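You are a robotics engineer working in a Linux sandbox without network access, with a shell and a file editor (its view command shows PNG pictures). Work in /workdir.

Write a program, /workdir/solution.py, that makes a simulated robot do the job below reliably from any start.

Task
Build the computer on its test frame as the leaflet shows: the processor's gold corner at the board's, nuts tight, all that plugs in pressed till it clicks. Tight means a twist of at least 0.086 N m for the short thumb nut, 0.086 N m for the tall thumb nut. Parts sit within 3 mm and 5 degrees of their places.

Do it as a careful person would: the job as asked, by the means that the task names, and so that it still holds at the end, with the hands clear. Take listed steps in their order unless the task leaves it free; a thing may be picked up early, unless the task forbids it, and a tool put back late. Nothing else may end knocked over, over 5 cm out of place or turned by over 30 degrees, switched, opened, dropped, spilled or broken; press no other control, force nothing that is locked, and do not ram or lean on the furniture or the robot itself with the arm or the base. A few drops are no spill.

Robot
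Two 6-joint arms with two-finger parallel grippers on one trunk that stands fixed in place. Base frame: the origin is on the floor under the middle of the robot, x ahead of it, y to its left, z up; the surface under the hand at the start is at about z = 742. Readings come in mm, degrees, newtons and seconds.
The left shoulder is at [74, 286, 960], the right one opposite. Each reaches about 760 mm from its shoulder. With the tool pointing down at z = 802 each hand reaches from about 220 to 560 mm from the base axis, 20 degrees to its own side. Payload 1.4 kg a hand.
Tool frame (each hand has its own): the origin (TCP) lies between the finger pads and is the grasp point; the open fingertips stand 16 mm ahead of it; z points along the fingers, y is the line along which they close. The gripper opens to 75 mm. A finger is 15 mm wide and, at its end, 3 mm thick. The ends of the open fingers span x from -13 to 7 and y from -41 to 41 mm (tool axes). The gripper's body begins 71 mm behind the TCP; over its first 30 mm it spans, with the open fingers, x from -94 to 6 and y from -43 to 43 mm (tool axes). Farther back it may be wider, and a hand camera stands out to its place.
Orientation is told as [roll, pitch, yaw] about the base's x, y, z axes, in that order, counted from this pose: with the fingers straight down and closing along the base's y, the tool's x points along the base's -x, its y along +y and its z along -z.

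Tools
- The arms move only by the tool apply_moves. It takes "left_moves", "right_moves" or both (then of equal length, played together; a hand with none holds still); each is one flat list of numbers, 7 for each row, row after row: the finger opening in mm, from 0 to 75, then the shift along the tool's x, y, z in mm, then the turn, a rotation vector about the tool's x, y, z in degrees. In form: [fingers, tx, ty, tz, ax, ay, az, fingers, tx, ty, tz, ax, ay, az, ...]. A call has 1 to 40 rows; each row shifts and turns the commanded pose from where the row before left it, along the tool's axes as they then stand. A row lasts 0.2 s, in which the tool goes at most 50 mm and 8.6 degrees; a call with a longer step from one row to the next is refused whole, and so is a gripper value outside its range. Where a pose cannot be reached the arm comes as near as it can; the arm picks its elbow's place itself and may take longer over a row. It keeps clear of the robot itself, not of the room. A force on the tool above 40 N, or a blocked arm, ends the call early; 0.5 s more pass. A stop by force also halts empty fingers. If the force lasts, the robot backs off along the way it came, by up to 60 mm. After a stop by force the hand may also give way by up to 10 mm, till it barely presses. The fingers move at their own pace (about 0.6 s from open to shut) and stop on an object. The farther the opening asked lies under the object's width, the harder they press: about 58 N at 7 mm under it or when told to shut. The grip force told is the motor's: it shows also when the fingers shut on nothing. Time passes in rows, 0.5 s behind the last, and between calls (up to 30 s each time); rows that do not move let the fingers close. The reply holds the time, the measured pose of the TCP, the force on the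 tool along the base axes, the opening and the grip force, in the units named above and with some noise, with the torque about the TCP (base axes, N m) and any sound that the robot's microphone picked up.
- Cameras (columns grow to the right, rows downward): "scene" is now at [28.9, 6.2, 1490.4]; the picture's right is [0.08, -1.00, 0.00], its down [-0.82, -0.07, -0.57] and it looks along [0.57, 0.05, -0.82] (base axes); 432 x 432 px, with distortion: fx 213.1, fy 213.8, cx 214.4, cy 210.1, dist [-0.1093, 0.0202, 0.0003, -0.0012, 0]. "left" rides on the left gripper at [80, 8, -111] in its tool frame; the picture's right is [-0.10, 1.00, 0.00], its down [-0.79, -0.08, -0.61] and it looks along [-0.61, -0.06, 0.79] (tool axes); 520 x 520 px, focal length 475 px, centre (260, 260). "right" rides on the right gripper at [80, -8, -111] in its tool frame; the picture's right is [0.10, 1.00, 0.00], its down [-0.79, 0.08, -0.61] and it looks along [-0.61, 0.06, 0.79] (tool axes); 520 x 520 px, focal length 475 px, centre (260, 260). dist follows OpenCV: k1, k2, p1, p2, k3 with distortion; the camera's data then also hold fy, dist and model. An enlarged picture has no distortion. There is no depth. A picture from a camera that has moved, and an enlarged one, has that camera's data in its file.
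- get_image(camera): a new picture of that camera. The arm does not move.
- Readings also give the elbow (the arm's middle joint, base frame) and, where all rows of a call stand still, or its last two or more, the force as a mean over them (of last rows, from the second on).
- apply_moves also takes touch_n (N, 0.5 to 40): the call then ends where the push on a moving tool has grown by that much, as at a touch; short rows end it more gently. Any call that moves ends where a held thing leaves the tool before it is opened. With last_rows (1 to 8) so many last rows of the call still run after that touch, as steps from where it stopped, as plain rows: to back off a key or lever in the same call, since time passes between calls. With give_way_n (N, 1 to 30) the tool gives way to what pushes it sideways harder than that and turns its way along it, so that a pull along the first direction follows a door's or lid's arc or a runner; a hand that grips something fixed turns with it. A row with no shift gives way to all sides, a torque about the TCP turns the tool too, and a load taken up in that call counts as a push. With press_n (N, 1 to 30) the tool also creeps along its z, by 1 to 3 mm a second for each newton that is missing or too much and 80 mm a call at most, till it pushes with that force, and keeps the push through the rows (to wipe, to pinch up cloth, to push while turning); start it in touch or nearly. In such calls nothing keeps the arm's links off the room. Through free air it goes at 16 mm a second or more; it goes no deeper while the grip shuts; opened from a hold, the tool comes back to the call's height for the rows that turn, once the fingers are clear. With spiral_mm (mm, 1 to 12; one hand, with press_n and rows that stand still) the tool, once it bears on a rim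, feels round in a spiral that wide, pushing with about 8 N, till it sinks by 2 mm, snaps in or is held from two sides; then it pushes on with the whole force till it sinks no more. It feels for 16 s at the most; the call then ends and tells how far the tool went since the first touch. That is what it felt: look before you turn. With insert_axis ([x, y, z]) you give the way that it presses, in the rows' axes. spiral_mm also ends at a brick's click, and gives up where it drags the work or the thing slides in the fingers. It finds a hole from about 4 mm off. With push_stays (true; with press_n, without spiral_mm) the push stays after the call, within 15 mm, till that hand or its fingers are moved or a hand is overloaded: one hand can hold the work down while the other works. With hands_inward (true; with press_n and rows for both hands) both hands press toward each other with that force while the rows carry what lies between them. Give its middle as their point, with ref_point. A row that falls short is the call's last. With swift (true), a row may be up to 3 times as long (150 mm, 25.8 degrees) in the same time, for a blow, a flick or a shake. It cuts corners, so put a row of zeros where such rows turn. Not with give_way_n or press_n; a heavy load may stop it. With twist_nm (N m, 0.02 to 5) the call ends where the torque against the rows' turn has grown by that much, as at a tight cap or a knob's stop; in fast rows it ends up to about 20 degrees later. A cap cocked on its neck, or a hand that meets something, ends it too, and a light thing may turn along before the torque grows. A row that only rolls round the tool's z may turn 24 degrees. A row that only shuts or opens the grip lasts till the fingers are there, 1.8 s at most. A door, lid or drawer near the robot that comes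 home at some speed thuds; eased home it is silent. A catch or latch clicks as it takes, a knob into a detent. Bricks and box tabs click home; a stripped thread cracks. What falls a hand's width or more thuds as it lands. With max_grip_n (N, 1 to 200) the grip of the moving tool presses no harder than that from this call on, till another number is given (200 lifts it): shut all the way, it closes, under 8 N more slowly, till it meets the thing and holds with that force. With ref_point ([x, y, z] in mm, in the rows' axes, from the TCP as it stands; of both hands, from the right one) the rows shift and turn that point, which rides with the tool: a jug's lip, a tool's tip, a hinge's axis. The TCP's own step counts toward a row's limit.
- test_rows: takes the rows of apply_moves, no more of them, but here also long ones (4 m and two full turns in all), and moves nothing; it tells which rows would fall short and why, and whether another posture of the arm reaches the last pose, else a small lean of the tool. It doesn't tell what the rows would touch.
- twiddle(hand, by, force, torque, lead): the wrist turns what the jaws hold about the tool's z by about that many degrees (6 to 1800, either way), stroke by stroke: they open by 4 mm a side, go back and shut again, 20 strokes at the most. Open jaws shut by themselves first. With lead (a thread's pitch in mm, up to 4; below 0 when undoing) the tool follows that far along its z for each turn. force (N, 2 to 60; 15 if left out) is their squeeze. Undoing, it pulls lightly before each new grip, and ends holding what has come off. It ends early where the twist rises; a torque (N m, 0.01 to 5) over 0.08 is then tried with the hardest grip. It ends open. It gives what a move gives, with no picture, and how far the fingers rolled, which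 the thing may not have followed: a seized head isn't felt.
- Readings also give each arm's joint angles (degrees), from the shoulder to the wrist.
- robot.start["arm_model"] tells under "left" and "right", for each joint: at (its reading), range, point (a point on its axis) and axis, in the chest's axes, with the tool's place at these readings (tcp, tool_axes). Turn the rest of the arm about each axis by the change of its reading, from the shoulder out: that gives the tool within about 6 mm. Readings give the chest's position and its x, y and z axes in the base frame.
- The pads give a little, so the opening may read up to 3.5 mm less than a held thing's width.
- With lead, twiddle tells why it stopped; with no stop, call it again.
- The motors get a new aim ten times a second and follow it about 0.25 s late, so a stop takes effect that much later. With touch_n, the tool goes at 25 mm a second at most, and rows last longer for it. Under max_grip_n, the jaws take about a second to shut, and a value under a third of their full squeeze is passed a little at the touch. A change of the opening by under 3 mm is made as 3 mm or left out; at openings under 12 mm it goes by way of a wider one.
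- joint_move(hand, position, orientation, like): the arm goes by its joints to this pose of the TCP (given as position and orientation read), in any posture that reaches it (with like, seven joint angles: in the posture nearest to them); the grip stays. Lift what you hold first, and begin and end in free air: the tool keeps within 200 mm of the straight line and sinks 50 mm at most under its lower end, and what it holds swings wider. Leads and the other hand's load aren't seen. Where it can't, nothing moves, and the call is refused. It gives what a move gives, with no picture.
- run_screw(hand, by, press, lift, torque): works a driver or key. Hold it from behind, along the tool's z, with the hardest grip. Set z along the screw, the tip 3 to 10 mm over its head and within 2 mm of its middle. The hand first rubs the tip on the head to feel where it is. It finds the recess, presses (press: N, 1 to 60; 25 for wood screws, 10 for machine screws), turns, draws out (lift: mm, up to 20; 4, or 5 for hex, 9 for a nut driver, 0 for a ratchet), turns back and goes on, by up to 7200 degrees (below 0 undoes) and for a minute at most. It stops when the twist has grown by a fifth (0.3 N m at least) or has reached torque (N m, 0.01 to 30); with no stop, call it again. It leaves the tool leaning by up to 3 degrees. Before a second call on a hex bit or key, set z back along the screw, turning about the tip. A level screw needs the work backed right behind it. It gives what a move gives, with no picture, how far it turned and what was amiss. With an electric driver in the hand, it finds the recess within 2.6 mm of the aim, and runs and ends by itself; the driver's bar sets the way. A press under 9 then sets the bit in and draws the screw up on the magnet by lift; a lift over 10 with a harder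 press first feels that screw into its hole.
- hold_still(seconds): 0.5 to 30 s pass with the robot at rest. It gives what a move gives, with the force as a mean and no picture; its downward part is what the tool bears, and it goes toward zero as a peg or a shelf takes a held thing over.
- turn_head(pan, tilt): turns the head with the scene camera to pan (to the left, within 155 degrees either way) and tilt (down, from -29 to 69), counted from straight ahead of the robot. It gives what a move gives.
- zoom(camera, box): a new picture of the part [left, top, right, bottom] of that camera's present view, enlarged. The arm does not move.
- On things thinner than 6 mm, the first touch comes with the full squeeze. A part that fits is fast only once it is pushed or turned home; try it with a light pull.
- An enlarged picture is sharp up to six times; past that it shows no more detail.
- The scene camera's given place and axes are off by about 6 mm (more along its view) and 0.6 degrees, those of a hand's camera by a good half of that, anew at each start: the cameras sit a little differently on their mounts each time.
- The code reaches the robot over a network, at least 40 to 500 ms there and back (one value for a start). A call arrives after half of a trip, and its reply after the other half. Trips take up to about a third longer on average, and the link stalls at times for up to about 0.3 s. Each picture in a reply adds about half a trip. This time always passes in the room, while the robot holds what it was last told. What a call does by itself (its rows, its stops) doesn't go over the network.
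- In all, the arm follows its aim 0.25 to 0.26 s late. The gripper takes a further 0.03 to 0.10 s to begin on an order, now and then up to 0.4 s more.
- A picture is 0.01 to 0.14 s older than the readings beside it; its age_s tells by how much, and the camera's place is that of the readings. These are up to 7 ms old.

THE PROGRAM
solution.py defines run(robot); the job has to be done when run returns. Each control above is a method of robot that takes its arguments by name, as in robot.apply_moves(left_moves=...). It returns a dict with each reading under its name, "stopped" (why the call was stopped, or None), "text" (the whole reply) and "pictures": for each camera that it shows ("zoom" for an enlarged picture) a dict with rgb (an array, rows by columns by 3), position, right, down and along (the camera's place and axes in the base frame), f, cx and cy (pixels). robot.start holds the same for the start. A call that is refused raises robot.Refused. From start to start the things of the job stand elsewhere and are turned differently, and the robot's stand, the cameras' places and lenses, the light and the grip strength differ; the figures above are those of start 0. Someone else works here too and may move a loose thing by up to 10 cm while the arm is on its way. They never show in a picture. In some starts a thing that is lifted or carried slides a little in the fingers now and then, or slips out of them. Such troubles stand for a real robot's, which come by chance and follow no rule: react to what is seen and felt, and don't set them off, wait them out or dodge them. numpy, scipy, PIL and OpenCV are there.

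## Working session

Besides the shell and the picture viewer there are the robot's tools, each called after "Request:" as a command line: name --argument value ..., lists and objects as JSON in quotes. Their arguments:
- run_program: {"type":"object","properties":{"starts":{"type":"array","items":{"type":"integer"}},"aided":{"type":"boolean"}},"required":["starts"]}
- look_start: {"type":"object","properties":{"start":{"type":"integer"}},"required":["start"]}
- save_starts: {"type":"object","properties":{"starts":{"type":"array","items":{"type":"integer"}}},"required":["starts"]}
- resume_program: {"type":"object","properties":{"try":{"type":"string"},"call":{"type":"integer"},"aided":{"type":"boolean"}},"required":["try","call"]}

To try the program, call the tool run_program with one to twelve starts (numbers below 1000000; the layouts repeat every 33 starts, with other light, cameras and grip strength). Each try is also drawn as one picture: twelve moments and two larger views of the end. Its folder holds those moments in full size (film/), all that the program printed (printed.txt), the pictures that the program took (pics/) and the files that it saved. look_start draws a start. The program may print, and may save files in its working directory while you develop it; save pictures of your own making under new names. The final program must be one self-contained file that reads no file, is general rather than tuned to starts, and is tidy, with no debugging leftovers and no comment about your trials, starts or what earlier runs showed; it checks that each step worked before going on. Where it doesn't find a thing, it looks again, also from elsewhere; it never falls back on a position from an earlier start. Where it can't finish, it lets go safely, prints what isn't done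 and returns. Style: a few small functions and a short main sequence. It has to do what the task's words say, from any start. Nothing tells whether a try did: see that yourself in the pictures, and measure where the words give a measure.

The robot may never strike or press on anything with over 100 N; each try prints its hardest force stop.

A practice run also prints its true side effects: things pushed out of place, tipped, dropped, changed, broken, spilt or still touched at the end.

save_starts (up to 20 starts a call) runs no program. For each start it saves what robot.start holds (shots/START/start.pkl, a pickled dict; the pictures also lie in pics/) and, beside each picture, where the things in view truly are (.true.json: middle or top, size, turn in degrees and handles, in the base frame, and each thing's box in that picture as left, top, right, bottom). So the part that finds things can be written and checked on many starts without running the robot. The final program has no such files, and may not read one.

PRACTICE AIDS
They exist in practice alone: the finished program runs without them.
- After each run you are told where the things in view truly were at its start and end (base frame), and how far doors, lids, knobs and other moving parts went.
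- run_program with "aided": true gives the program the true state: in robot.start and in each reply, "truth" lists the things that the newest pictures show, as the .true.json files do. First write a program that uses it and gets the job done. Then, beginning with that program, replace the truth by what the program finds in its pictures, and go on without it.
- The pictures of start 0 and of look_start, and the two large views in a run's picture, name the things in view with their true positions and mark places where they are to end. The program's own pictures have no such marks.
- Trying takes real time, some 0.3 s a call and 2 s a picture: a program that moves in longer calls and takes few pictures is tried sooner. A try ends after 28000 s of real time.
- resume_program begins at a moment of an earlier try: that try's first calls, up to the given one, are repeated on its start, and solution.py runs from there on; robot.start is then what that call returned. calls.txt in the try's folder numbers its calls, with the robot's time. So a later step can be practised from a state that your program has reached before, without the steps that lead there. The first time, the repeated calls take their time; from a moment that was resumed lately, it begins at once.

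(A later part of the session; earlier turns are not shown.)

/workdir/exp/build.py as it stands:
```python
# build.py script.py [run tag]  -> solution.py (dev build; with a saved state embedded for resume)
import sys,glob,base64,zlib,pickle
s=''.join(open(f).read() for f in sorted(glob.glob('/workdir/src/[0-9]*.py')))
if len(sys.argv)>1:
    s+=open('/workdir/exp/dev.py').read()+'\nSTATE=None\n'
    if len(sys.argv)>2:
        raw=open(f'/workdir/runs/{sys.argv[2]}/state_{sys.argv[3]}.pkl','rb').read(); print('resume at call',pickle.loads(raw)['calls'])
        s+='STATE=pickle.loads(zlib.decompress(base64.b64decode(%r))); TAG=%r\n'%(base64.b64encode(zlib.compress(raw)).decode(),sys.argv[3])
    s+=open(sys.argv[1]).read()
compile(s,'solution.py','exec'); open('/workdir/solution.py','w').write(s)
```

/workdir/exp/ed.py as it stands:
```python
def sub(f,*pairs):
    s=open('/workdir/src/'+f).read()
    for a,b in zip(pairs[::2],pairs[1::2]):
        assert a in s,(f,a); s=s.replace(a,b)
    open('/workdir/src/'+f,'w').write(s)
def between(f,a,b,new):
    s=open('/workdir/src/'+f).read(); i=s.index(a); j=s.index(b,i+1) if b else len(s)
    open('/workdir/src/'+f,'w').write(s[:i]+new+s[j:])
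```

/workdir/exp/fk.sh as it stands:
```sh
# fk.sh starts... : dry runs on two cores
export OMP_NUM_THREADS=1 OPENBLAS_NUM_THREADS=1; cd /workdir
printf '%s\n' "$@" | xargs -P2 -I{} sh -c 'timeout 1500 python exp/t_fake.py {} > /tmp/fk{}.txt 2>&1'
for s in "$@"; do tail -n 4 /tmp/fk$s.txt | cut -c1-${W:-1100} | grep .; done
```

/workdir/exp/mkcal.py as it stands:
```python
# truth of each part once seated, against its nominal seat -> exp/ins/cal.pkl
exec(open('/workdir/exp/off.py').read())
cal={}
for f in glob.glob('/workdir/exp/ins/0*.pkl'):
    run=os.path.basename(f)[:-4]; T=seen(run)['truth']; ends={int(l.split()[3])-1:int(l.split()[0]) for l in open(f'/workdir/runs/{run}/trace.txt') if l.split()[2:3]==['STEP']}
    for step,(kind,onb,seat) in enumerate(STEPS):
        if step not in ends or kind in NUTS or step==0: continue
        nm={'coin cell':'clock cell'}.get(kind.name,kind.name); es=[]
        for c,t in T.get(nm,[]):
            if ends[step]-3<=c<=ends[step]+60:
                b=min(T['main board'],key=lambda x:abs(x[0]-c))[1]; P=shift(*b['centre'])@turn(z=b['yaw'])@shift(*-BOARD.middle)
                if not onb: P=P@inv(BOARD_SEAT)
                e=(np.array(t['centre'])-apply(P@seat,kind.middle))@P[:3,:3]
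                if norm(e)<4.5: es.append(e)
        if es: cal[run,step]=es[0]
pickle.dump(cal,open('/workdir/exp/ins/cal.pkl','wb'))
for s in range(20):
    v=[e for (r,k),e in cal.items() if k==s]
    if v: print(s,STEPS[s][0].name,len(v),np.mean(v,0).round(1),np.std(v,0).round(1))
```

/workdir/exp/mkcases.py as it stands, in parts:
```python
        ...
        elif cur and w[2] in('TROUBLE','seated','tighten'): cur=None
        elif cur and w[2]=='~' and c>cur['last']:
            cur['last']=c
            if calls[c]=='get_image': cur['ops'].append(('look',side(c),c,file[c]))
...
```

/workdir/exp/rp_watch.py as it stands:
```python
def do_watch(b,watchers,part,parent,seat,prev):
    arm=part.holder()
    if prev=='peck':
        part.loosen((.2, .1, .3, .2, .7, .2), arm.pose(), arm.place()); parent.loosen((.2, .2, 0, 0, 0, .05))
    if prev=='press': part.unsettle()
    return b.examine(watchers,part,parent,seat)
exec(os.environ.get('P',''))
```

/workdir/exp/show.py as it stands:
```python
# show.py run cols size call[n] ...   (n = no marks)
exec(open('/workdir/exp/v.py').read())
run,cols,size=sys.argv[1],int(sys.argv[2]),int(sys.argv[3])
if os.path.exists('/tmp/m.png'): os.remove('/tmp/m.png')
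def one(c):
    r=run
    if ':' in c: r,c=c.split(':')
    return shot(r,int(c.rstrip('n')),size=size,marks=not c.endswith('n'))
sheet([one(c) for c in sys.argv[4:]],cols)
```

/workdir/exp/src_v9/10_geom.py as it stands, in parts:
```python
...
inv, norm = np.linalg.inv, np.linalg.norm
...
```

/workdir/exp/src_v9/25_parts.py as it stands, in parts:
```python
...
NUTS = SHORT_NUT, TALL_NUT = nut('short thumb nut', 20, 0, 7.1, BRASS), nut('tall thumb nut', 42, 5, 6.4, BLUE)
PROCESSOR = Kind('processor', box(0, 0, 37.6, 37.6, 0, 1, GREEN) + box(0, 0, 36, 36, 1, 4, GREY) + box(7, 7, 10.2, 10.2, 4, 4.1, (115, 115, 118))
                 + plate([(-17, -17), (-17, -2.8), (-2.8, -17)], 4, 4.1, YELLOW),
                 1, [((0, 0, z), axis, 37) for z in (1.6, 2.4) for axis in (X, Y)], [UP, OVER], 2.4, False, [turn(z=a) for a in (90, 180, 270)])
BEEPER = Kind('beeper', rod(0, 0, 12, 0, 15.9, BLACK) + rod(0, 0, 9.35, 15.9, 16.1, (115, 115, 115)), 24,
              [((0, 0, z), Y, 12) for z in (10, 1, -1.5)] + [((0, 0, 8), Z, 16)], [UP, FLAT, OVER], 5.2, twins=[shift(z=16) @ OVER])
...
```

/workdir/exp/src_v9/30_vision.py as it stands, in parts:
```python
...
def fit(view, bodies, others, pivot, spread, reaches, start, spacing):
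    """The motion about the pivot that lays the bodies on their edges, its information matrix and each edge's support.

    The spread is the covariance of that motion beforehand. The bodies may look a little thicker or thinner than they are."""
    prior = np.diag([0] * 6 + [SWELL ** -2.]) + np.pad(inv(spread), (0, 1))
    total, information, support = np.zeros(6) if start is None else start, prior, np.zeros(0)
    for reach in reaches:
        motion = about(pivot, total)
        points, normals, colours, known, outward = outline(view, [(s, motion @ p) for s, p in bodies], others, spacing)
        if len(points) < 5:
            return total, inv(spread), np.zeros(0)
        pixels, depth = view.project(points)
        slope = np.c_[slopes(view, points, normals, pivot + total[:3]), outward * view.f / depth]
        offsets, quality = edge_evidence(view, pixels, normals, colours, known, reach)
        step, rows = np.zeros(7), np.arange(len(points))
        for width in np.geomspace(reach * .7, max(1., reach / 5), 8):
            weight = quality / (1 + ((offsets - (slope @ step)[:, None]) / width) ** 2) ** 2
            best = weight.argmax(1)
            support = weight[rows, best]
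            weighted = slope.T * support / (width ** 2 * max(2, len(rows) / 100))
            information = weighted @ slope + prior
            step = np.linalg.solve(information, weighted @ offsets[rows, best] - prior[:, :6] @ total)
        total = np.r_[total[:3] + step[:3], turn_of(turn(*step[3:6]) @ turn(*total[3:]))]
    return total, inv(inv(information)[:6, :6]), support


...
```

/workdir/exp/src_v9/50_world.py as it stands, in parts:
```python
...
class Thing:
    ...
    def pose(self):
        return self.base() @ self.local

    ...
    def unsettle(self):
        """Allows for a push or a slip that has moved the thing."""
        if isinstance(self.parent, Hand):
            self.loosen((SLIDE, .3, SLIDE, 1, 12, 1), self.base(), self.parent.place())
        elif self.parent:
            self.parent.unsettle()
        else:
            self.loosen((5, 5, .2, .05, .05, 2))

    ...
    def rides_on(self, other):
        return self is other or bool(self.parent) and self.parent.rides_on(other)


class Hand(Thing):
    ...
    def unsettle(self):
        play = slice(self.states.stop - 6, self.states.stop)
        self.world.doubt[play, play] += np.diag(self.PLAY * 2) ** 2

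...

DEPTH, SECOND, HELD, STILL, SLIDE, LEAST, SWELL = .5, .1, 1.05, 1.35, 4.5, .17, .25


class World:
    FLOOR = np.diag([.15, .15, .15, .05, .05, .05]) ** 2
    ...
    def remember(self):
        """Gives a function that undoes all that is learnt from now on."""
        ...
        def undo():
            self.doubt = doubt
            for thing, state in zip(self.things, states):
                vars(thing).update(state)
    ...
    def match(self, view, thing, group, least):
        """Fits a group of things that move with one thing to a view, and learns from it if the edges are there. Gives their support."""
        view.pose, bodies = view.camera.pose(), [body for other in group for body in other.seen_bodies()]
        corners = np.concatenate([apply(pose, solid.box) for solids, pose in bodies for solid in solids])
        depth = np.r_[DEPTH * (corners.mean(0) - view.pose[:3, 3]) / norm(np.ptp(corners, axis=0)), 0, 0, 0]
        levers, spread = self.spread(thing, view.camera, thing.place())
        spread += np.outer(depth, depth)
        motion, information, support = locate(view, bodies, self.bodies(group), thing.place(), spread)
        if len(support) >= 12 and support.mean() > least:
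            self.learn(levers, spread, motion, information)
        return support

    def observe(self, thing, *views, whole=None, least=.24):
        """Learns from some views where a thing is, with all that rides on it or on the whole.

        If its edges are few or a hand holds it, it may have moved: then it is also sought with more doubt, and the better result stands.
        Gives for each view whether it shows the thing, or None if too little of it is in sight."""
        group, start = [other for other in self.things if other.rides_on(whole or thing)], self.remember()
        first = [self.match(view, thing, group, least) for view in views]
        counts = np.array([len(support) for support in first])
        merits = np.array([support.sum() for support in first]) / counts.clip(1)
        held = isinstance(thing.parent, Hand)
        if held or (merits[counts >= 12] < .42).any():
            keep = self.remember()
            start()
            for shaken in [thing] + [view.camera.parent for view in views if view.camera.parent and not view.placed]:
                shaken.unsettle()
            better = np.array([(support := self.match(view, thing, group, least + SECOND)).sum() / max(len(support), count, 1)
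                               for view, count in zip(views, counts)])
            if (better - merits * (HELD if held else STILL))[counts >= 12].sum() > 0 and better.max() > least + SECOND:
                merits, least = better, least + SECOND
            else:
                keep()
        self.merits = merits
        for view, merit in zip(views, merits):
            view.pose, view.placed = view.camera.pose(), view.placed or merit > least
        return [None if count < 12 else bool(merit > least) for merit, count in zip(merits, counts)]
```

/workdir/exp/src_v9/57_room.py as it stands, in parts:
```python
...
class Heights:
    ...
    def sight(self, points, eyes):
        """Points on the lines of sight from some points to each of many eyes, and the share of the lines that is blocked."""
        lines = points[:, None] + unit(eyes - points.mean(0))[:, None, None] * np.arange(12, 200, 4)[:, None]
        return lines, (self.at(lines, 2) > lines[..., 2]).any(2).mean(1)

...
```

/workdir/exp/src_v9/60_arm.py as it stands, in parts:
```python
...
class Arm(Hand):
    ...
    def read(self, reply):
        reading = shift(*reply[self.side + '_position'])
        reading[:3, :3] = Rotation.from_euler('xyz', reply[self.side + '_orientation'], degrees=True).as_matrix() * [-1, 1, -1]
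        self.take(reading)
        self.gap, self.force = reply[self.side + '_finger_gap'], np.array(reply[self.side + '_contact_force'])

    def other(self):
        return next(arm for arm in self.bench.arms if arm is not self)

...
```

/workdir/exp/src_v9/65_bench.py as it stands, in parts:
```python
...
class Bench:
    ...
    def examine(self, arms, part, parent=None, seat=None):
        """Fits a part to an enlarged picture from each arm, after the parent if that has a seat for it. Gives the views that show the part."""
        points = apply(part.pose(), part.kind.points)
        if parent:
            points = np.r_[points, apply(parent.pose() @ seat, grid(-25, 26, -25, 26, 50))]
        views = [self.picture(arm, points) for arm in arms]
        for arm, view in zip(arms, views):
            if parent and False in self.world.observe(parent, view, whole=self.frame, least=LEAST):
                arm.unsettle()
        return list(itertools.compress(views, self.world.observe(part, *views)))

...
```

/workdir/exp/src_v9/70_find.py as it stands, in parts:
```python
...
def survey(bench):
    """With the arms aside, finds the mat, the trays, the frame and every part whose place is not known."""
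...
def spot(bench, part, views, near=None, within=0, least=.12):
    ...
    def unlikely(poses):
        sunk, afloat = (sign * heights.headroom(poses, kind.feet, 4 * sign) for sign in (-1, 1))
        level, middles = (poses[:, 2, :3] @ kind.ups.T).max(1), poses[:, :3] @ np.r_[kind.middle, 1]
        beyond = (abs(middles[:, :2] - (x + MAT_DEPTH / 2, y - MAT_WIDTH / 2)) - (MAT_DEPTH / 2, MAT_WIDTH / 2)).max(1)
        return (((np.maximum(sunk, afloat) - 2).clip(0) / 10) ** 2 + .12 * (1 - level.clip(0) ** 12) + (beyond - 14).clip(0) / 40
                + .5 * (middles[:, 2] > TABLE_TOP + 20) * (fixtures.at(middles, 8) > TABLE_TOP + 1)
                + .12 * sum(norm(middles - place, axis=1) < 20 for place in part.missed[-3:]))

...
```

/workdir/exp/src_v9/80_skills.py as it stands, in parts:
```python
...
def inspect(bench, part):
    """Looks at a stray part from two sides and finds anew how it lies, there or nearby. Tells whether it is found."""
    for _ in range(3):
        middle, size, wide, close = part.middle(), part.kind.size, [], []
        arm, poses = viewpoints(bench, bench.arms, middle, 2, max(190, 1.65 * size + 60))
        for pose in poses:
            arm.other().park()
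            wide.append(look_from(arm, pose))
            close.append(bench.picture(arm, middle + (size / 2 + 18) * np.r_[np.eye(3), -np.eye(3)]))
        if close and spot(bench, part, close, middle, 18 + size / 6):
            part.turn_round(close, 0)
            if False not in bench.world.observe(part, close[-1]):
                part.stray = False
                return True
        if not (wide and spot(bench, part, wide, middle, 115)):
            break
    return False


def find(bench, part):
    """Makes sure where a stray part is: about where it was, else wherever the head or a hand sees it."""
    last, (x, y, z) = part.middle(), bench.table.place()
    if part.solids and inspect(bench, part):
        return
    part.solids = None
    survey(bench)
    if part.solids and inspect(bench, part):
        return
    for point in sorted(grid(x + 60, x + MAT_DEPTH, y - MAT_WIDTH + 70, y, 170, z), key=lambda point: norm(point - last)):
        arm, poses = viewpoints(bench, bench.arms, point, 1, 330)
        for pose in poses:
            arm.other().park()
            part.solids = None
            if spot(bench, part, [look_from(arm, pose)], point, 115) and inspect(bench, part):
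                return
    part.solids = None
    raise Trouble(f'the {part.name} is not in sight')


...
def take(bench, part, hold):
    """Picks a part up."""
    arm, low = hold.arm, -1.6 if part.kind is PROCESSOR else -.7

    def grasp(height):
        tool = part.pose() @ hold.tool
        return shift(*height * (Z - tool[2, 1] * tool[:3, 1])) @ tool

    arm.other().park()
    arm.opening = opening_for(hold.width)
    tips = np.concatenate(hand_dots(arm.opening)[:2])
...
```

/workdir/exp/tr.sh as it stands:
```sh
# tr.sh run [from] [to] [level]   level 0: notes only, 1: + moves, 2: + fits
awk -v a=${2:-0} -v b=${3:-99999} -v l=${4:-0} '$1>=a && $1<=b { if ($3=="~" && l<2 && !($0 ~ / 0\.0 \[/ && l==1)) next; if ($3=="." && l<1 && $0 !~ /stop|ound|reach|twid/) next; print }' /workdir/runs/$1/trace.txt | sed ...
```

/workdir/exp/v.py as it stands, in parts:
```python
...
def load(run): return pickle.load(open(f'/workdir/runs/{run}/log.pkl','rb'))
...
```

```bash
cd /workdir; export OMP_NUM_THREADS=1 OPENBLAS_NUM_THREADS=1; python exp/mkcases.py 031_start16 031_start15 031_start17 031_start4 030_start8 030_start13 030_start15 030_start16 028_start9 028_start12; python exp/mkcal.py; time V=2 MOST=3 python exp/rp.py x 031_start17:19
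```

```text
031_start16 20 75
031_start15 19 77
031_start17 21 107
031_start4 20 77
030_start8 18 63
030_start13 19 63
030_start15 19 61
030_start16 19 80
028_start9 20 71
028_start12 22 78
3 processor 21 [-0.1 -0.4  0.1] [0.4 0.6 0. ]
4 beeper 6 [-0.  -0.4  0.7] [0.5 0.4 0. ]
5 wireless card 7 [ 0.1 -0.3  0.1] [0.4 0.3 0. ]
6 coin cell 11 [0.4 0.  0.6] [1.1 0.4 0.3]
7 memory module 23 [ 0.1 -0.3  0.9] [0.4 0.4 0. ]
8 memory module 23 [-0.3 -0.1  0.9] [0.3 0.5 0. ]
9 finned cooler 22 [ 0.  -0.5  0.3] [0.7 0.7 0. ]
12 cooler fan 17 [ 0.1 -0.4  0.5] [0.5 0.8 0. ]
13 graphics card 18 [ 0.1 -0.2  0.4] [0.8 0.6 0.6]
14 power supply 17 [-0.3 -0.5  0.5] [0.6 1.4 0. ]
15 solid state drive 20 [-0.6 -0.6  1. ] [0.7 0.8 0. ]
16 solid state drive 23 [-0.6 -0.4  1. ] [0.7 0.8 0. ]
17 boot stick 7 [-0.3 -0.7  1.2] [0.8 0.8 0.3]
18 aerial 21 [ 0.7 -0.8  0.9] [0.8 0.7 0. ]
19 aerial 20 [-0.5 -0.4  0.9] [0.7 1.3 0. ]
031_start17 19 aerial
      ~ 1228 frame [True] [0.56] [-0.1 -0.2  0.1 -0.1  0.1  0.1] 0.5s
      ~ 1228 main board [True] [0.67] [-0.1 -0.  -0.1 -0.  -0.   0. ] 0.2s
      ~ 1228 left tray [True] [0.46] [-0.4  0.5  0.3  0.  -0.   0.1] 0.1s
      ~ 1230 frame [True] [0.56] [ 0.8 -1.   0.1 -0.1 -0.1 -0.1] 0.3s
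      ~ 1230 main board [True] [0.53] [ 0.1 -0.  -0.1  0.  -0.1 -0. ] 0.1s
      ~ 1230 right tray [True] [0.56] [ 0.1 -0.  -0.1  0.   0.   0. ] 0.1s
      ~ 1232 frame [True] [0.53] [ 0.2 -0.3  0.1 -0.   0.  -0. ] 0.3s
      ~ 1232 aerial [True] [0.49] [-1.   0.4  1.1  0.3  0.8 -0. ] 0.2s
   1232 look est [ 3.4 -4.2 27.3] true [ 5. -4. 28.] True
      ~ 1235 frame [True] [0.42] [ 0.7 -0.3 -0.2 -0.  -0.  -0. ] 0.9s
      ~ 1235 aerial [True] [0.54] [-0.   4.7  2.3  3.1  0.   0. ] 0.2s
   1235 watch est [ 2.6 -0.7  8.4] true [ 5. -1.  7.] True
      ~ 1241 frame [True] [0.42] [-2.3 -0.  -1.7 -0.3  0.3  0.1] 0.9s
      ~ 1241 aerial [True] [0.56] [-0.2 -1.8 -0.4 -2.6  0.1  0. ] 0.1s
   1241 peck est [2.6 4.1 8.2] true [6. 3. 7.] True
real	0m4.928s
user	0m4.667s
sys	0m0.078s
```

```bash
cd /workdir; export OMP_NUM_THREADS=1 OPENBLAS_NUM_THREADS=1; python - <<'EOF'
s=open('exp/mkcases.py').read()
s=s.replace("""        elif cur and w[2]=='~' and c>cur['last']:
            cur['last']=c""","""        elif cur and w[2]=='~' and int(w[3])>cur['last']:
            cur['last']=c=int(w[3])""")
open('exp/mkcases.py','w').write(s)
EOF
python exp/mkcases.py 031_start16 031_start15 031_start17 031_start4 030_start8 030_start13 030_start15 030_start16 028_start9 028_start12 >/dev/null;  time V=2 MOST=3 python exp/rp.py x 031_start17:19
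```

```text
031_start17 19 aerial
      ~ 1228 frame [True] [0.56] [-0.1 -0.2  0.1 -0.1  0.1  0.1] 0.5s
      ~ 1228 main board [True] [0.67] [-0.1 -0.  -0.1 -0.  -0.   0. ] 0.2s
      ~ 1228 left tray [True] [0.46] [-0.4  0.5  0.3  0.  -0.   0.1] 0.1s
      ~ 1230 frame [True] [0.56] [ 0.8 -1.   0.1 -0.1 -0.1 -0.1] 0.3s
      ~ 1230 main board [True] [0.53] [ 0.1 -0.  -0.1  0.  -0.1 -0. ] 0.1s
      ~ 1230 right tray [True] [0.56] [ 0.1 -0.  -0.1  0.   0.   0. ] 0.1s
      ~ 1231 frame [True] [0.42] [ 0.1  0.2  0.4  0.   0.  -0. ] 0.1s
      ~ 1232 frame [True] [0.53] [ 0.2 -0.3  0.1 -0.   0.  -0. ] 0.3s
      ~ 1231 aerial [True, True] [0.57 0.53] [-0.6  5.   8.7 -0.9  0.8  0.1] 0.4s
   1232 look est [-2.3 -3.9 34.9] true [ 5. -4. 28.] True
      ~ 1234 frame [True] [0.39] [ 0.   0.1  0.2  0.  -0.  -0. ] 0.3s
      ~ 1235 frame [True] [0.39] [ 0.8 -0.3 -0.2 -0.  -0.  -0. ] 0.9s
      ~ 1234 aerial [True, True] [0.52 0.61] [ 0.1  0.6 -0.3 -0.  -0.1  0.2] 0.3s
   1235 watch est [-1.9 -0.7 13.7] true [ 5. -1.  7.] True
      ~ 1240 frame [True] [0.39] [ 0.   0.1  0.1  0.  -0.  -0. ] 0.3s
      ~ 1241 frame [True] [0.42] [-2.2 -0.1 -1.7 -0.3  0.3  0.2] 1.0s
      ~ 1240 aerial [True, True] [0.54 0.6 ] [ 0.5 -1.4 -0.1 -0.   0.3 -0. ] 0.5s
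   1241 peck est [-1.   4.1 13.7] true [6. 3. 7.] True
real	0m6.352s
user	0m5.912s
sys	0m0.116s
```

```bash
cd /workdir; export OMP_NUM_THREADS=1 OPENBLAS_NUM_THREADS=1; cat > exp/rpa.sh <<'EOF'
# rpa.sh tag : replays on two cores
export OMP_NUM_THREADS=1 OPENBLAS_NUM_THREADS=1 MOST=${MOST:-2}; cd /workdir
python exp/rp.py $1_a 031_start16 031_start15 030_start8 030_start13 028_start9 &
python exp/rp.py $1_b 031_start17 031_start4 030_start15 030_start16 028_start12 & wait
python exp/rs.py $1
EOF
time bash exp/rpa.sh base
```

```text
n 160 time 638 xy50/90/99 [0.76, 1.57, 3.3] z [0.55, 1.05, 3.08]
medians 
5 bad: 0/15:0@132[-0.7  2.2  0.9] 8/12:14@1077[1.3 0.  2. ] 8/12:18@1199[0.7 0.8 2.1] 1/17:19@1296[-4.7  0.6  4.5] 0/16:19@1529[ 1.  -0.9  2.1]
big 1555 none 3 zero 0 [0.32, 0.37, 0.48, 0.6]
parts 744 none 0 zero 6 [0.32, 0.38, 0.55, 0.72]
real	5m21.507s
user	9m57.844s
sys	0m3.538s
```

```bash
cd /workdir; export OMP_NUM_THREADS=1 OPENBLAS_NUM_THREADS=1; cat > /tmp/e.py <<'EOF'
exec(open('/workdir/exp/ed.py').read())
between('50_world.py',"    def observe(self, thing, *views, whole=None, least=.24):",None,
'''    def observe(self, thing, *views, whole=None, least=.24):
        """Learns from some views where a thing is, with all that rides on it or on the whole.

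        If its edges are few or a hand holds it, it may have moved: then it is also sought with more doubt, and the best result stands.
        Gives for each view whether it shows the thing, or None if too little of it is in sight."""
        group, start = [other for other in self.things if other.rides_on(whole or thing)], self.remember()
        first = [self.match(view, thing, group, least) for view in views]
        counts = np.array([len(support) for support in first])
        merits = np.array([support.sum() for support in first]) / counts.clip(1)
        held, keep, strict = isinstance(thing.parent, Hand), self.remember(), least + .1
        bar = merits * (1.05 if held else 1.35)
        for order in itertools.permutations(range(len(views))) if held or (merits[counts >= 12] < .42).any() else ():
            start()
            for shaken in [thing] + [view.camera.parent for view in views if view.camera.parent and not view.placed]:
                shaken.unsettle()
            supports = {k: self.match(views[k], thing, group, strict) for k in order}
            better = np.array([supports[k].sum() / max(len(supports[k]), count, 1) for k, count in enumerate(counts)])
            if (better - bar)[counts >= 12].sum() > 0 and better.max() > strict:
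                merits, bar, least, keep = better, better, strict, self.remember()
        keep()
        self.merits = merits
        for view, merit in zip(views, merits):
            view.pose, view.placed = view.camera.pose(), view.placed or merit > least
        return [None if count < 12 else bool(merit > least) for merit, count in zip(merits, counts)]
''')
sub('50_world.py',"            self.doubt = doubt\n","            self.doubt = doubt.copy()\n",
"DEPTH, SECOND, HELD, STILL, SLIDE, LEAST, SWELL = .5, .1, 1.05, 1.35, 4.5, .17, .25\n\n\n","",
"(SLIDE, .3, SLIDE, 1, 12, 1)","(4.5, .3, 4.5, 1, 12, 1)",
"np.r_[DEPTH * (corners","np.r_[.5 * (corners")
sub('65_bench.py',"least=LEAST","least=.17")
sub('30_vision.py',"[SWELL ** -2.]","[.25 ** -2]")
sub('80_skills.py',"-1.6 if part.kind is PROCESSOR else -.7","-1.6 if part.kind in (PROCESSOR, BEEPER, *NUTS) else -.7",
"""    for _ in range(3):
        middle, size, wide, close = part.middle(), part.kind.size, [], []
""","""    last = part.middle()
    for _ in range(3):
        middle, size, wide, close = part.middle(), part.kind.size, [], []
""",
"""            break
    return False
""","""            break
    part.missed.append(last)
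    return False
""",
"""    if part.solids and inspect(bench, part):
        return
    part.solids = None
    survey(bench)
    if part.solids and inspect(bench, part):
        return
""","""    for again in (False, True, True):
        if again:
            part.solids = None
            survey(bench)
        if part.solids and inspect(bench, part):
            return
""")
sub('70_find.py',"+ .12 * sum(norm(middles - place, axis=1) < 20 for place in part.missed[-3:]))","+ .12 * np.minimum(sum(norm(middles - place, axis=1) < 20 for place in part.missed), 2))")
EOF
python /tmp/e.py; grep -n "LEAST\|SWELL\|DEPTH \|SLIDE\|HELD\|STILL\|SECOND" src/*.py exp/v.py exp/off.py exp/dev.py | head; V=1 MOST=3 python exp/rp.py x 031_start17:19 031_start17:19:1 031_start16:18 031_start17:18 030_start16:19 030_start8:16
```

```text
src/20_models.py:49:TABLE_TOP, MAT_WIDTH, MAT_DEPTH = 742, 821, 448
src/20_models.py:51:         + block(62, 400, 20, 400, 0, 33, ORANGE) + block(MAT_DEPTH + 39, 650, -MAT_WIDTH, 400, 0, 200, WHITE)
src/20_models.py:52:         + sum((block(MAT_DEPTH + d, 600, -415, 30, 0, 1.7 * d + 25, WHITE) for d in (0, 15, 30, 45)), []))
src/55_search.py:25:    filled = mask[abs(points[:, 0, 0] - first - MAT_DEPTH / 2) < MAT_DEPTH / 2].sum(0) > 12
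src/55_search.py:27:    return shift(first if first > CHEST_FRONT + 30 else min(first, last - MAT_DEPTH - 39), points[0, right, 1] + MAT_WIDTH, TABLE_TOP)
src/70_find.py:66:        beyond = (abs(middles[:, :2] - (x + MAT_DEPTH / 2, y - MAT_WIDTH / 2)) - (MAT_DEPTH / 2, MAT_WIDTH / 2)).max(1)
src/70_find.py:71:    places = grid(x - 10, x + MAT_DEPTH + 5, y - MAT_WIDTH, y + 18, 2) if near is None else near + grid(-within, within, -within, within, 2)
031_start17 19 aerial
   1232 look est [-2.3 -3.9 34.9] true [ 5. -4. 28.] True
   1235 watch est [-1.9 -0.7 13.7] true [ 5. -1.  7.] True
   1241 peck est [-1.   4.1 13.7] true [6. 3. 7.] True
031_start17 19 aerial
   1293 look est [ 2.  -2.7 17.7] true [ 8. -3. 15.] True
   1296 watch est [ 0.4  0.7 12.6] true [ 7. -0.  8.] True
   1301 peck est [-3. -0.  5.] true [ 3. -0.  1.] True
031_start16 18 aerial
   1166 look est [-0.2 -0.2 27.1] true [ 0.  0. 26.] True
   1169 watch est [ 0.1  1.  10.6] true [-0.4  0.9 10. ] True
   1172 peck est [ 0.1 -0.4  1.5] true [0. 0. 1.] True
031_start17 18 aerial
   1200 look est [-0.2 -1.  25.8] true [-0. -1. 25.] True
   1203 watch est [ 0.5 -2.   9.8] true [-0. -2.  9.] True
   1206 peck est [ 0.6 -0.   1.9] true [0. 0. 1.] True
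030_start16 19 aerial
   1526 look est [ 3.8  9.  26.9] true [ 3.9  9.1 26. ] True
   1529 watch est [ 2.5  0.8 10.1] true [1.5 1.7 8. ] True
   1533 peck est [ 1.1 -0.8  3.3] true [-0.4  0.9  1. ] True
030_start8 16 solid state drive
   923 look est [ 2.3  2.  25.9] true [ 2.9  2.2 25. ] True
   926 watch est [-1.6  0.6 27.6] true [-1.1  1.9 27. ] True
   929 peck est [-0.4 -0.5 16.3] true [ 0.  0. 16.] True
```

```bash
cd /workdir; export OMP_NUM_THREADS=1 OPENBLAS_NUM_THREADS=1; P='
_m=World.match
def _mm(self,view,thing,group,least):
    a=thing.local.copy(); s=_m(self,view,thing,group,least)
    if thing.name=="aerial": print("          match",view.call,len(s),s.mean().round(2),"in tool",step_to(a,thing.local).round(1), np.sqrt(np.diag(self.spread(thing,view.camera,thing.place())[1])).round(1))
    return s
World.match=_mm' V=1 MOST=2 python exp/rp.py x 031_start17:19
```

```text
031_start17 19 aerial
          match 1231 203 0.57 in tool [-0.7  0.9 -1.3 -0.5 -0.7  0.5] [0.2 0.7 0.7 0.3 0.1 0.5]
          match 1232 237 0.48 in tool [ 0.   0.1  0.1 -0.1 -0.   0. ] [0.2 0.4 0.3 0.3 0.1 0.5]
          match 1231 202 0.58 in tool [-1.   0.9 -1.8 -0.5 -0.7  0.6] [0.2 2.2 2.7 0.8 0.1 1.1]
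          match 1232 214 0.59 in tool [-8.5  0.1 -1.5 -0.1  1.6 -0.2] [0.2 0.5 0.3 0.3 0.1 1. ]
          match 1232 249 0.51 in tool [-0.3  0.9 -3.3 -0.5  0.3  0.5] [0.2 0.7 0.3 1.2 0.1 1.1]
          match 1231 201 0.54 in tool [ 0.1 -0.  -0.1  0.   0.3  0. ] [0.2 0.6 0.4 0.5 0.1 1. ]
   1232 look est [-2.3 -3.9 34.9] true [ 5. -4. 28.] True
          match 1234 244 0.52 in tool [-0.2 -0.   0.2 -0.1  0.1 -0.1] [0.2 0.4 0.4 0.2 0.1 1. ]
          match 1235 193 0.61 in tool [ 0.   0.   0.2 -0.  -0.1 -0.1] [0.2 0.4 0.2 0.2 0.1 1. ]
          match 1234 243 0.52 in tool [ 0.5 -0.2  0.8  0.1 -0.1 -0. ] [0.2 2.1 2.8 0.7 0.1 1.3]
          match 1235 204 0.61 in tool [ 2.   0.1  0.3 -0.1 -0.3 -0.1] [0.2 0.6 0.3 0.3 0.1 1.3]
          match 1235 204 0.6 in tool [ 3.  -0.   0.8  0.  -1.5 -0. ] [0.2 1.2 0.3 1.5 0.1 1.3]
          match 1234 214 0.59 in tool [-0.3 -0.   0.3 -0.   1.  -0.1] [0.2 0.5 0.5 0.3 0.1 1.3]
   1235 watch est [-1.9 -0.7 13.7] true [ 5. -1.  7.] True
```

```bash
cd /workdir; export OMP_NUM_THREADS=1 OPENBLAS_NUM_THREADS=1; cat > /tmp/e.py <<'EOF'
exec(open('/workdir/exp/ed.py').read())
sub('30_vision.py',"""    return total, inv(inv(information)[:6, :6]), support
""","""    rarity = ((abs(normals @ normals[::3].T) > .92).sum(1) + 2) ** -.5
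    return total, inv(inv(information)[:6, :6]), support * rarity / rarity.mean()
""","""    The spread is the covariance of that motion beforehand. The bodies may look a little thicker or thinner than they are.\"\"\"""",
"""    The spread is the covariance of that motion beforehand. The bodies may look a little thicker or thinner than they are.
    An edge's support counts the more, the fewer edges run as it does.\"\"\"""")
EOF
python /tmp/e.py;  P='
_m=World.match
def _mm(self,view,thing,group,least):
    a=thing.local.copy(); s=_m(self,view,thing,group,least)
    if thing.name=="aerial": print("          match",view.call,len(s),s.mean().round(2),"in tool",step_to(a,thing.local).round(1), np.sqrt(np.diag(self.spread(thing,view.camera,thing.place())[1])).round(1))
    return s
World.match=_mm' V=1 MOST=2 python exp/rp.py x 031_start17:19; time bash exp/rpa.sh rare
```

```text
031_start17 19 aerial
          match 1231 203 0.54 in tool [-0.7  0.9 -1.3 -0.5 -0.7  0.5] [0.2 0.7 0.7 0.3 0.1 0.5]
          match 1232 237 0.48 in tool [ 0.   0.1  0.1 -0.1 -0.   0. ] [0.2 0.4 0.3 0.3 0.1 0.5]
          match 1231 202 0.55 in tool [-1.   0.9 -1.8 -0.5 -0.7  0.6] [0.2 2.2 2.7 0.8 0.1 1.1]
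          match 1232 214 0.53 in tool [-8.5  0.1 -1.5 -0.1  1.6 -0.2] [0.2 0.5 0.3 0.3 0.1 1. ]
          match 1232 247 0.53 in tool [-0.3  0.9 -3.3 -0.5  0.4  0.5] [0.2 0.7 0.3 1.2 0.1 1. ]
          match 1231 202 0.47 in tool [ 0.1 -0.  -0.1  0.   0.3  0. ] [0.2 0.6 0.4 0.5 0.1 1. ]
   1232 look est [ 4.9 -4.  27.8] true [ 5. -4. 28.] True
          match 1234 211 0.58 in tool [-0.1 -0.   0.2  0.   0.1 -0. ] [0.2 0.4 0.4 0.2 0.1 0.5]
          match 1235 224 0.49 in tool [ 0. -0.  0.  0. -0. -0.] [0.2 0.4 0.2 0.2 0.1 0.5]
          match 1234 213 0.59 in tool [-0.7 -0.1  0.5  0.1  0.2 -0.1] [0.2 2.1 2.7 0.7 0.1 1.1]
          match 1235 204 0.56 in tool [-5.7  0.  -1.3 -0.   1.   0. ] [0.2 0.6 0.3 0.3 0.1 1. ]
          match 1235 235 0.56 in tool [ 0.6 -0.2 -2.3  0.1  0.3  0. ] [0.2 0.7 0.3 1.1 0.1 1.1]
          match 1234 208 0.5 in tool [-0.1  0.   0.3  0.   1.7 -0.1] [0.2 0.6 0.4 0.4 0.1 1. ]
   1235 watch est [ 5.  -0.7  6.5] true [ 5. -1.  7.] True
n 160 time 735 xy50/90/99 [0.76, 1.53, 2.19] z [0.5, 1.02, 2.13]
medians 
4 bad: 0/15:0@132[-0.7  2.2  0.9] 1/16:19@1214[ 0.8 -1.3  2.2] 1/17:19@1296[-6.8  0.7  4.7] 0/16:19@1529[ 1.  -0.9  2.1]
big 1555 none 3 zero 1 [0.31, 0.36, 0.48, 0.59]
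parts 744 none 0 zero 11 [0.32, 0.39, 0.55, 0.71]
real	6m11.737s
user	11m52.896s
sys	0m1.760s
```

```bash
cd /workdir; python - <<'EOF'
import pickle,numpy as np
for tag in ('base','rare'):
    R=[r for s in 'ab' for r in pickle.load(open(f'/tmp/rp_{tag}_{s}.pkl','rb'))]
    print(tag,[(run,step,n) for run,step,out,log,t in R for n,m in log if m is not None and m==0])
A={(r[0],r[1],r[2][0][0]):r for s in 'ab' for r in pickle.load(open(f'/tmp/rp_base_{s}.pkl','rb')) if r[2]}
B={(r[0],r[1],r[2][0][0]):r for s in 'ab' for r in pickle.load(open(f'/tmp/rp_rare_{s}.pkl','rb')) if r[2]}
for k in A:
    for a,b in zip(A[k][2],B[k][2]):
        if np.linalg.norm(a[1]-b[1])>1: print(k,a[0],a[1].round(1),b[1].round(1),None if a[2] is None else a[2].round(1))
EOF
```

```text
base [('031_start16', 14, 'left tray'), ('030_start13', 12, 'cooler fan'), ('031_start17', 3, 'processor'), ('030_start15', 17, 'boot stick'), ('030_start15', 18, 'aerial'), ('028_start12', 12, 'cooler fan'), ('028_start12', 14, 'power supply')]
rare [('031_start16', 5, 'wireless card'), ('031_start16', 14, 'left tray'), ('031_start15', 15, 'frame'), ('030_start8', 9, 'finned cooler'), ('030_start13', 12, 'cooler fan'), ('030_start15', 12, 'cooler fan'), ('030_start15', 17, 'boot stick'), ('030_start15', 18, 'aerial'), ('030_start16', 5, 'wireless card'), ('028_start12', 4, 'beeper'), ('028_start12', 12, 'cooler fan'), ('028_start12', 12, 'cooler fan'), ('028_start12', 12, 'cooler fan')]
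('031_start16', 5, 490) 490 [-0.6 -5.5 22.3] [-2.3 -5.5 21.2] None
('031_start16', 11, 771) 771 [ 7.9  1.7 21.5] [ 3.5  2.8 20.6] [ 2.5  2.3 21.3]
('031_start16', 11, 771) 774 [-6.   2.1 10.8] [-5.7  1.4  9.9] [-5.7  1.3 10.3]
('031_start16', 14, 1034) 1034 [ 1.6 -3.7 32.6] [ 0.2 -3.6 32.5] [-1.1 -5.4 32.5]
('031_start16', 19, 1211) 1214 [-0.5  0.5 10.8] [ 0.5 -0.4 12.2] [-1.9 -0.5 10.9]
('030_start8', 9, 530) 533 [ 3.6 -2.3 14.3] [ 3.3 -1.7 12.6] [ 2.7 -1.5 13.3]
('030_start13', 13, 916) 919 [-0.4 -2.5 12.1] [-0.3 -0.9 12.4] [-0.1 -1.8 11.6]
('030_start13', 14, 952) 955 [-0.6  0.2 16.9] [-0.7  1.3 17. ] [-1.6  0.9 17.5]
('031_start17', 3, 352) 352 [-0.  -1.8 21.6] [-0.1 -0.1 21.6] [-0.  -0.3 22.1]
('031_start17', 19, 1232) 1232 [-2.3 -3.9 34.9] [ 4.9 -4.  27.8] [ 4.2 -3.7 28.9]
('031_start17', 19, 1232) 1235 [-1.9 -0.7 13.7] [ 5.  -0.7  6.5] [ 4.2 -0.7  7.9]
('031_start17', 19, 1293) 1293 [ 2.  -2.7 17.7] [-0.5 -2.7 19.3] [ 7.2 -2.7 15.9]
('031_start17', 19, 1293) 1296 [ 2.3  0.6 12.5] [ 0.2  0.7 12.7] [6.2 0.3 8.9]
('030_start16', 5, 642) 645 [ 2.4  1.8 10.1] [1.1 1.9 9.8] None
('028_start12', 4, 455) 455 [ 3.6 -4.8 22.4] [ 4.4 -5.6 21.2] None
('028_start12', 9, 725) 728 [ 0.1  1.  11. ] [ 0.2  1.  12.1] [ 0.3  0.8 12.3]
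('028_start12', 18, 1196) 1199 [-1.3  1.  13.1] [-0.9  0.2 11.5] [-1.5 -1.  11.9]
```

```bash
cd /workdir; W=170 bash exp/tr.sh 031_start15 1264 1283 2 | grep -v -E "frame|tray"; W=170 bash exp/tr.sh 031_start17 383 404 2 | grep -v -E "frame|tray"; W=170 bash exp/tr.sh 031_start16 228 238 2 | grep -v -E "frame|tray"; python exp/show.py 031_start15 3 420 1275 1276 031_start17:396 031_start17:397 031_start16:231 031_start16:233
```

```text
1264 t2463  l n1 p[295.5 220.9 761.1] F[0.2 -0.1 1.4] g16.8
1265 t2465  l n4 p[294.3 220.9 806.9] F[-0.9 1.4 -2] g16.8
1266 t2468  l n14 p[351.6 -17.2 950.3] F[1 -1.3 -0.5] g16.8
1267 t2468 ~ 1267 boot stick 0.39 [0 -0.1 0.5 -0.1 -0.2 -0.3] 0.2s
1268 t2474  r n23 p[356.4 -119.2 1041.8] F[-0.9 -0.6 -0.2] g28.0
1269 t2475  r n4 p[357 -81.2 1005.5] F[6.4 -0.1 2.9] g28.0
1271 t2475 ~ 1270 boot stick 0.41 0.42 [-1.3 0.8 -1.1 -0.4 -0.3 0.2] 0.4s
1271 t2475 ~ 1270 left 0.43 [0.1 0.2 1.2 0.1 0.4 -0.4] 0.1s
1271 t2475 ~ 1271 right 0.72 [-2.6 -0.6 -1 0.1 0.1 -0.2] 0.2s
1272 t2477  r n2 p[355.5 -66.1 988.7] F[-0.3 -0.4 0.1] g28.0
1274 t2477 ~ 1273 boot stick 0.44 0.42 [-2.8 -2 2.7 -0.2 0.4 0.3] 0.5s
1274 t2477 ~ 1273 left 0.43 [0.2 0.6 -1.6 0 0 -0.1] 0.0s
1274 t2477 ~ 1274 right 0.65 [-0.1 3.8 -4.5 0.3 -0.1 -0] 0.2s
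1275 t2479  r n1 p[356.5 -51.6 971.7] F[-7.3 -1.4 -1.6] g28.0
1277 t2479 ~ 1276 boot stick 0.46 0.43 [-1.6 1.9 1.5 0.3 -0.1 0] 0.4s
1277 t2479 ~ 1276 left 0.33 [0.1 0.3 -0.9 -0.2 -0.1 0.1] 0.2s
1277 t2479 ~ 1277 right 0.65 [0.1 0.3 -0.9 0 -0.1 -0.1] 0.1s
1278 t2481  r n1 p[356.8 -51.9 973.1] F[-0.5 -0.7 -1.2] g28.0
1278 t2481 pass off [1.5 -0.2 0.8 0 0.1 0.4]
1279 t2482  r n1 p[356.5 -51 975.2] F[2.4 -0.8 0.4] g0.0
1280 t2483  r n1 p[356.3 -50.8 975.1] F[1.5 -0.4 0.4] g15.0
1281 t2485  r n7 p[357 -118.4 1049.5] F[1.4 0.7 -1.2] g15.0
1282 t2490  r n23 p[149.1 -519.9 1008.4] F[0.9 -1.4 -0.2] g15.0
1282 t2490 TROUBLE the fingers missed the boot stick
1283 t2491  r n1 p[149 -519.9 1008.4] F[0.6 -2 0.7] g15.0
1283 t2491 way [('left', (17.8), array([-15.9, 0.1, 19]), 66), ('right', (17.3), array([8.8, 0 , 53.5]), 71)] 4.94 [528.8 -134.4 749.2]
383 t848  l n1 p[403.5 259.3 764.2] F[0.9 0 2.8] g10.1
384 t850  l n4 p[403.2 259.1 810.6] F[1.5 -0.1 -1.8] g10.1
385 t858  l n37 p[403.6 -19.3 908.9] F[0.5 0.5 0.7] g10.1
386 t858 ~ 386 beeper 0.53 [-0.2 0.4 1 -1.9 -0.1 -0.6] 0.1s
387 t865  r n29 p[380.4 -149.7 955.1] F[0.2 -0.4 1] g22.6
388 t866  r n4 p[390.8 -95.6 939.9] F[4.3 -1.8 1.3] g22.6
390 t866 ~ 389 beeper 0.46 0.42 [-0.6 -3.1 -0.8 0.2 -1.8 -1.1] 0.3s
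390 t866 ~ 389 left 0.45 [-0.3 -3.1 0 0.6 0 0.3] 0.1s
390 t866 ~ 390 right 0.46 [0 0.5 0 0 0 -0.1] 0.1s
391 t869  r n2 p[392.2 -78.4 929.7] F[-2.2 -0.9 1.9] g22.6
393 t869 ~ 392 beeper 0.46 0.48 [-0.1 0 0.3 -0.1 -0.4 -0] 0.3s
393 t869 ~ 392 left 0.47 [-0.1 0.4 0.1 0.1 -0.1 0.1] 0.1s
393 t869 ~ 393 right 0.69 [0.1 0.2 0.1 -0.1 0 0] 0.1s
394 t871  r n2 p[394.8 -58 922.8] F[-1.2 -0.7 0.4] g22.6
396 t871 ~ 395 beeper 0.49 0.49 [0.2 0.1 -0.2 0 -0.1 0] 0.3s
396 t871 ~ 395 left 0.44 [0 0.6 0.2 0.1 0 0] 0.1s
396 t871 ~ 396 right 0.70 [0.1 0.1 0 0 0 0] 0.1s
397 t873  r n1 p[396.3 -58.2 921] F[-2.1 -0.2 -0.3] g22.6
398 t874  r n1 p[395.1 -55.9 923.2] F[4.1 0.4 -0.8] g22.6
399 t875  r n1 p[396.6 -57.3 920.8] F[-2.2 0.2 0.2] g22.6
399 t875 pass off [0.6 -1.4 -0.8 -0.1 0.2 0]
400 t876  r n1 p[399.2 -59.7 920.3] F[-0.9 -1 0.3] g0.0
401 t877  r n1 p[397.8 -57.7 920.8] F[-0.2 0.1 -0.2] g14.9
402 t879  r n7 p[381.6 -151.4 953.3] F[-1 1.3 -2.2] g14.9
403 t886  r n29 p[154.3 -525.5 995.3] F[-0.9 1.3 -0.6] g14.9
403 t886 TROUBLE the fingers missed the beeper
404 t887  r n1 p[154.4 -525.5 995.3] F[-0.9 1.5 -0.8] g14.9
404 t887 way [('left', (11.1), array([9.9, 5.1, -8.8]), 83), ('right', (12.0), array([-7.1, -4.1, 24.1]), 66)] 5.97 [475.8 82.7 765.9]
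228 t460 ~ 228 short thumb nut 0.68 [0 0.1 0 -0.4 1.1 -0.1] 0.1s
228 t460 way [('left', (16), array([15 , 0 , 23.7]), 31)] 7.34 [423.7 66.3 763.8]
229 t470  l n25 p[248.9 303.7 803.8] F[0.1 -0.7 0.3] g26.6
231 t470 ~ 231 short thumb nut 0.57 [0.1 -0.3 0.6 0.3 -0.4 -0] 0.1s
232 t472  l n2 p[248.7 303.3 780.5] F[-0.3 1.1 2.2] g26.6
233 t472 ~ 233 short thumb nut 0.54 [-0.3 -0.2 0.3 0.3 -0.3 -0] 0.1s
234 t473  l n2 p[250.8 303.7 765.6] F[0.3 -0.3 2.3] g26.6
235 t473 ~ 235 short thumb nut 0.51 [0 0.5 0.4 0.2 -0.2 -0] 0.1s
236 t475  l n4 p[252.3 301.7 764.2] F[-2.7 1 1.8] g26.6
236 t475 grasp off [2.8 -1.3 -1.8 -0.6 -0.2 -0.2]
237 t476  l n1 p[256.4 300.9 766.9] F[-2.1 0.1 2.6] g0.0
237 t476 TROUBLE the fingers missed the short thumb nut
238 t476  l n1 p[253.4 302.1 764.1] F[-0.6 -0.7 1] g15.2
```

View /tmp/m.png

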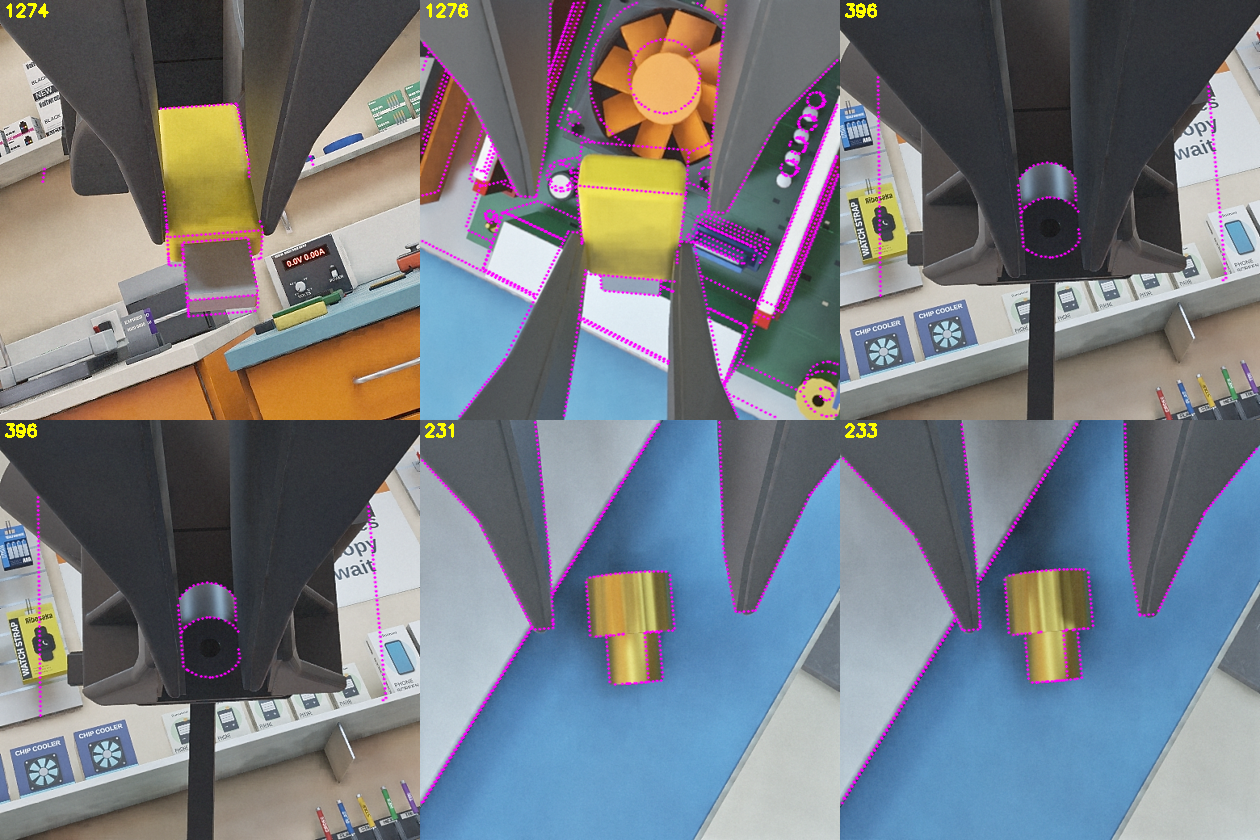

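```bash
cd /workdir; W=700 bash exp/fk.sh 2 5; python exp/build.py exp/r3.py; mkdir -p exp/src_v10; cp src/*.py exp/src_v10/
```

```text
2 H[-56.   0.]|0 l0=2|1 l4=13 l40r100=8 T3 (23s)|2 l55=5 T3|3 aside(boot stick) l20=10 l0=2 (20s)|4 l14r85=9|5 l0=1|6 l15=2|7 r5=1|8 r5=2|9 r5=4|10 l28=4 T2|11 l5=1 T3|12 aside(power supp) r20=6 r0=1 (19s)|13 r0l90=14 r10l90=6 (24s)|14 r35=2|15 r15=1|16 r30=3|17 l0=12 r45l90=9|18 r5=1|19 r25=2 sim 1882 cpu 176
5 aside(beeper) H[-176.   12.]|0 l10=3|1 l10r114=9 T3|2 r40l90=8 T2|3 l0=3|4 r0l125=9|5 l5=1|6 l0=1|7 r5=1|8 r5=1|9 r0=1|10 l5r95=5 T3|11 l30=6 T2|12 r0=1|13 r10=1|14 r10=1|15 r30=2|16 r30=3|17 l10=7 w99|18 r35=3|19 r35=2 sim 1593 cpu 129
```

```bash
cd /workdir; ls runs | tail -6; ls -la solution.py; diff -q src exp/src_v10; tail -5 solution.py
```

```text
030_start16
030_start8
031_start15
031_start16
031_start17
031_start4
-rw-r--r-- 1 agent agent 135394 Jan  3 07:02 solution.py
            finish()
        note("STEP",20,"check"); persist(check_supply,bench); persist(stand_down,bench); note('STEP',20,'end')
    except Exception:
        print(traceback.format_exc()[-400:])
    finish()
```

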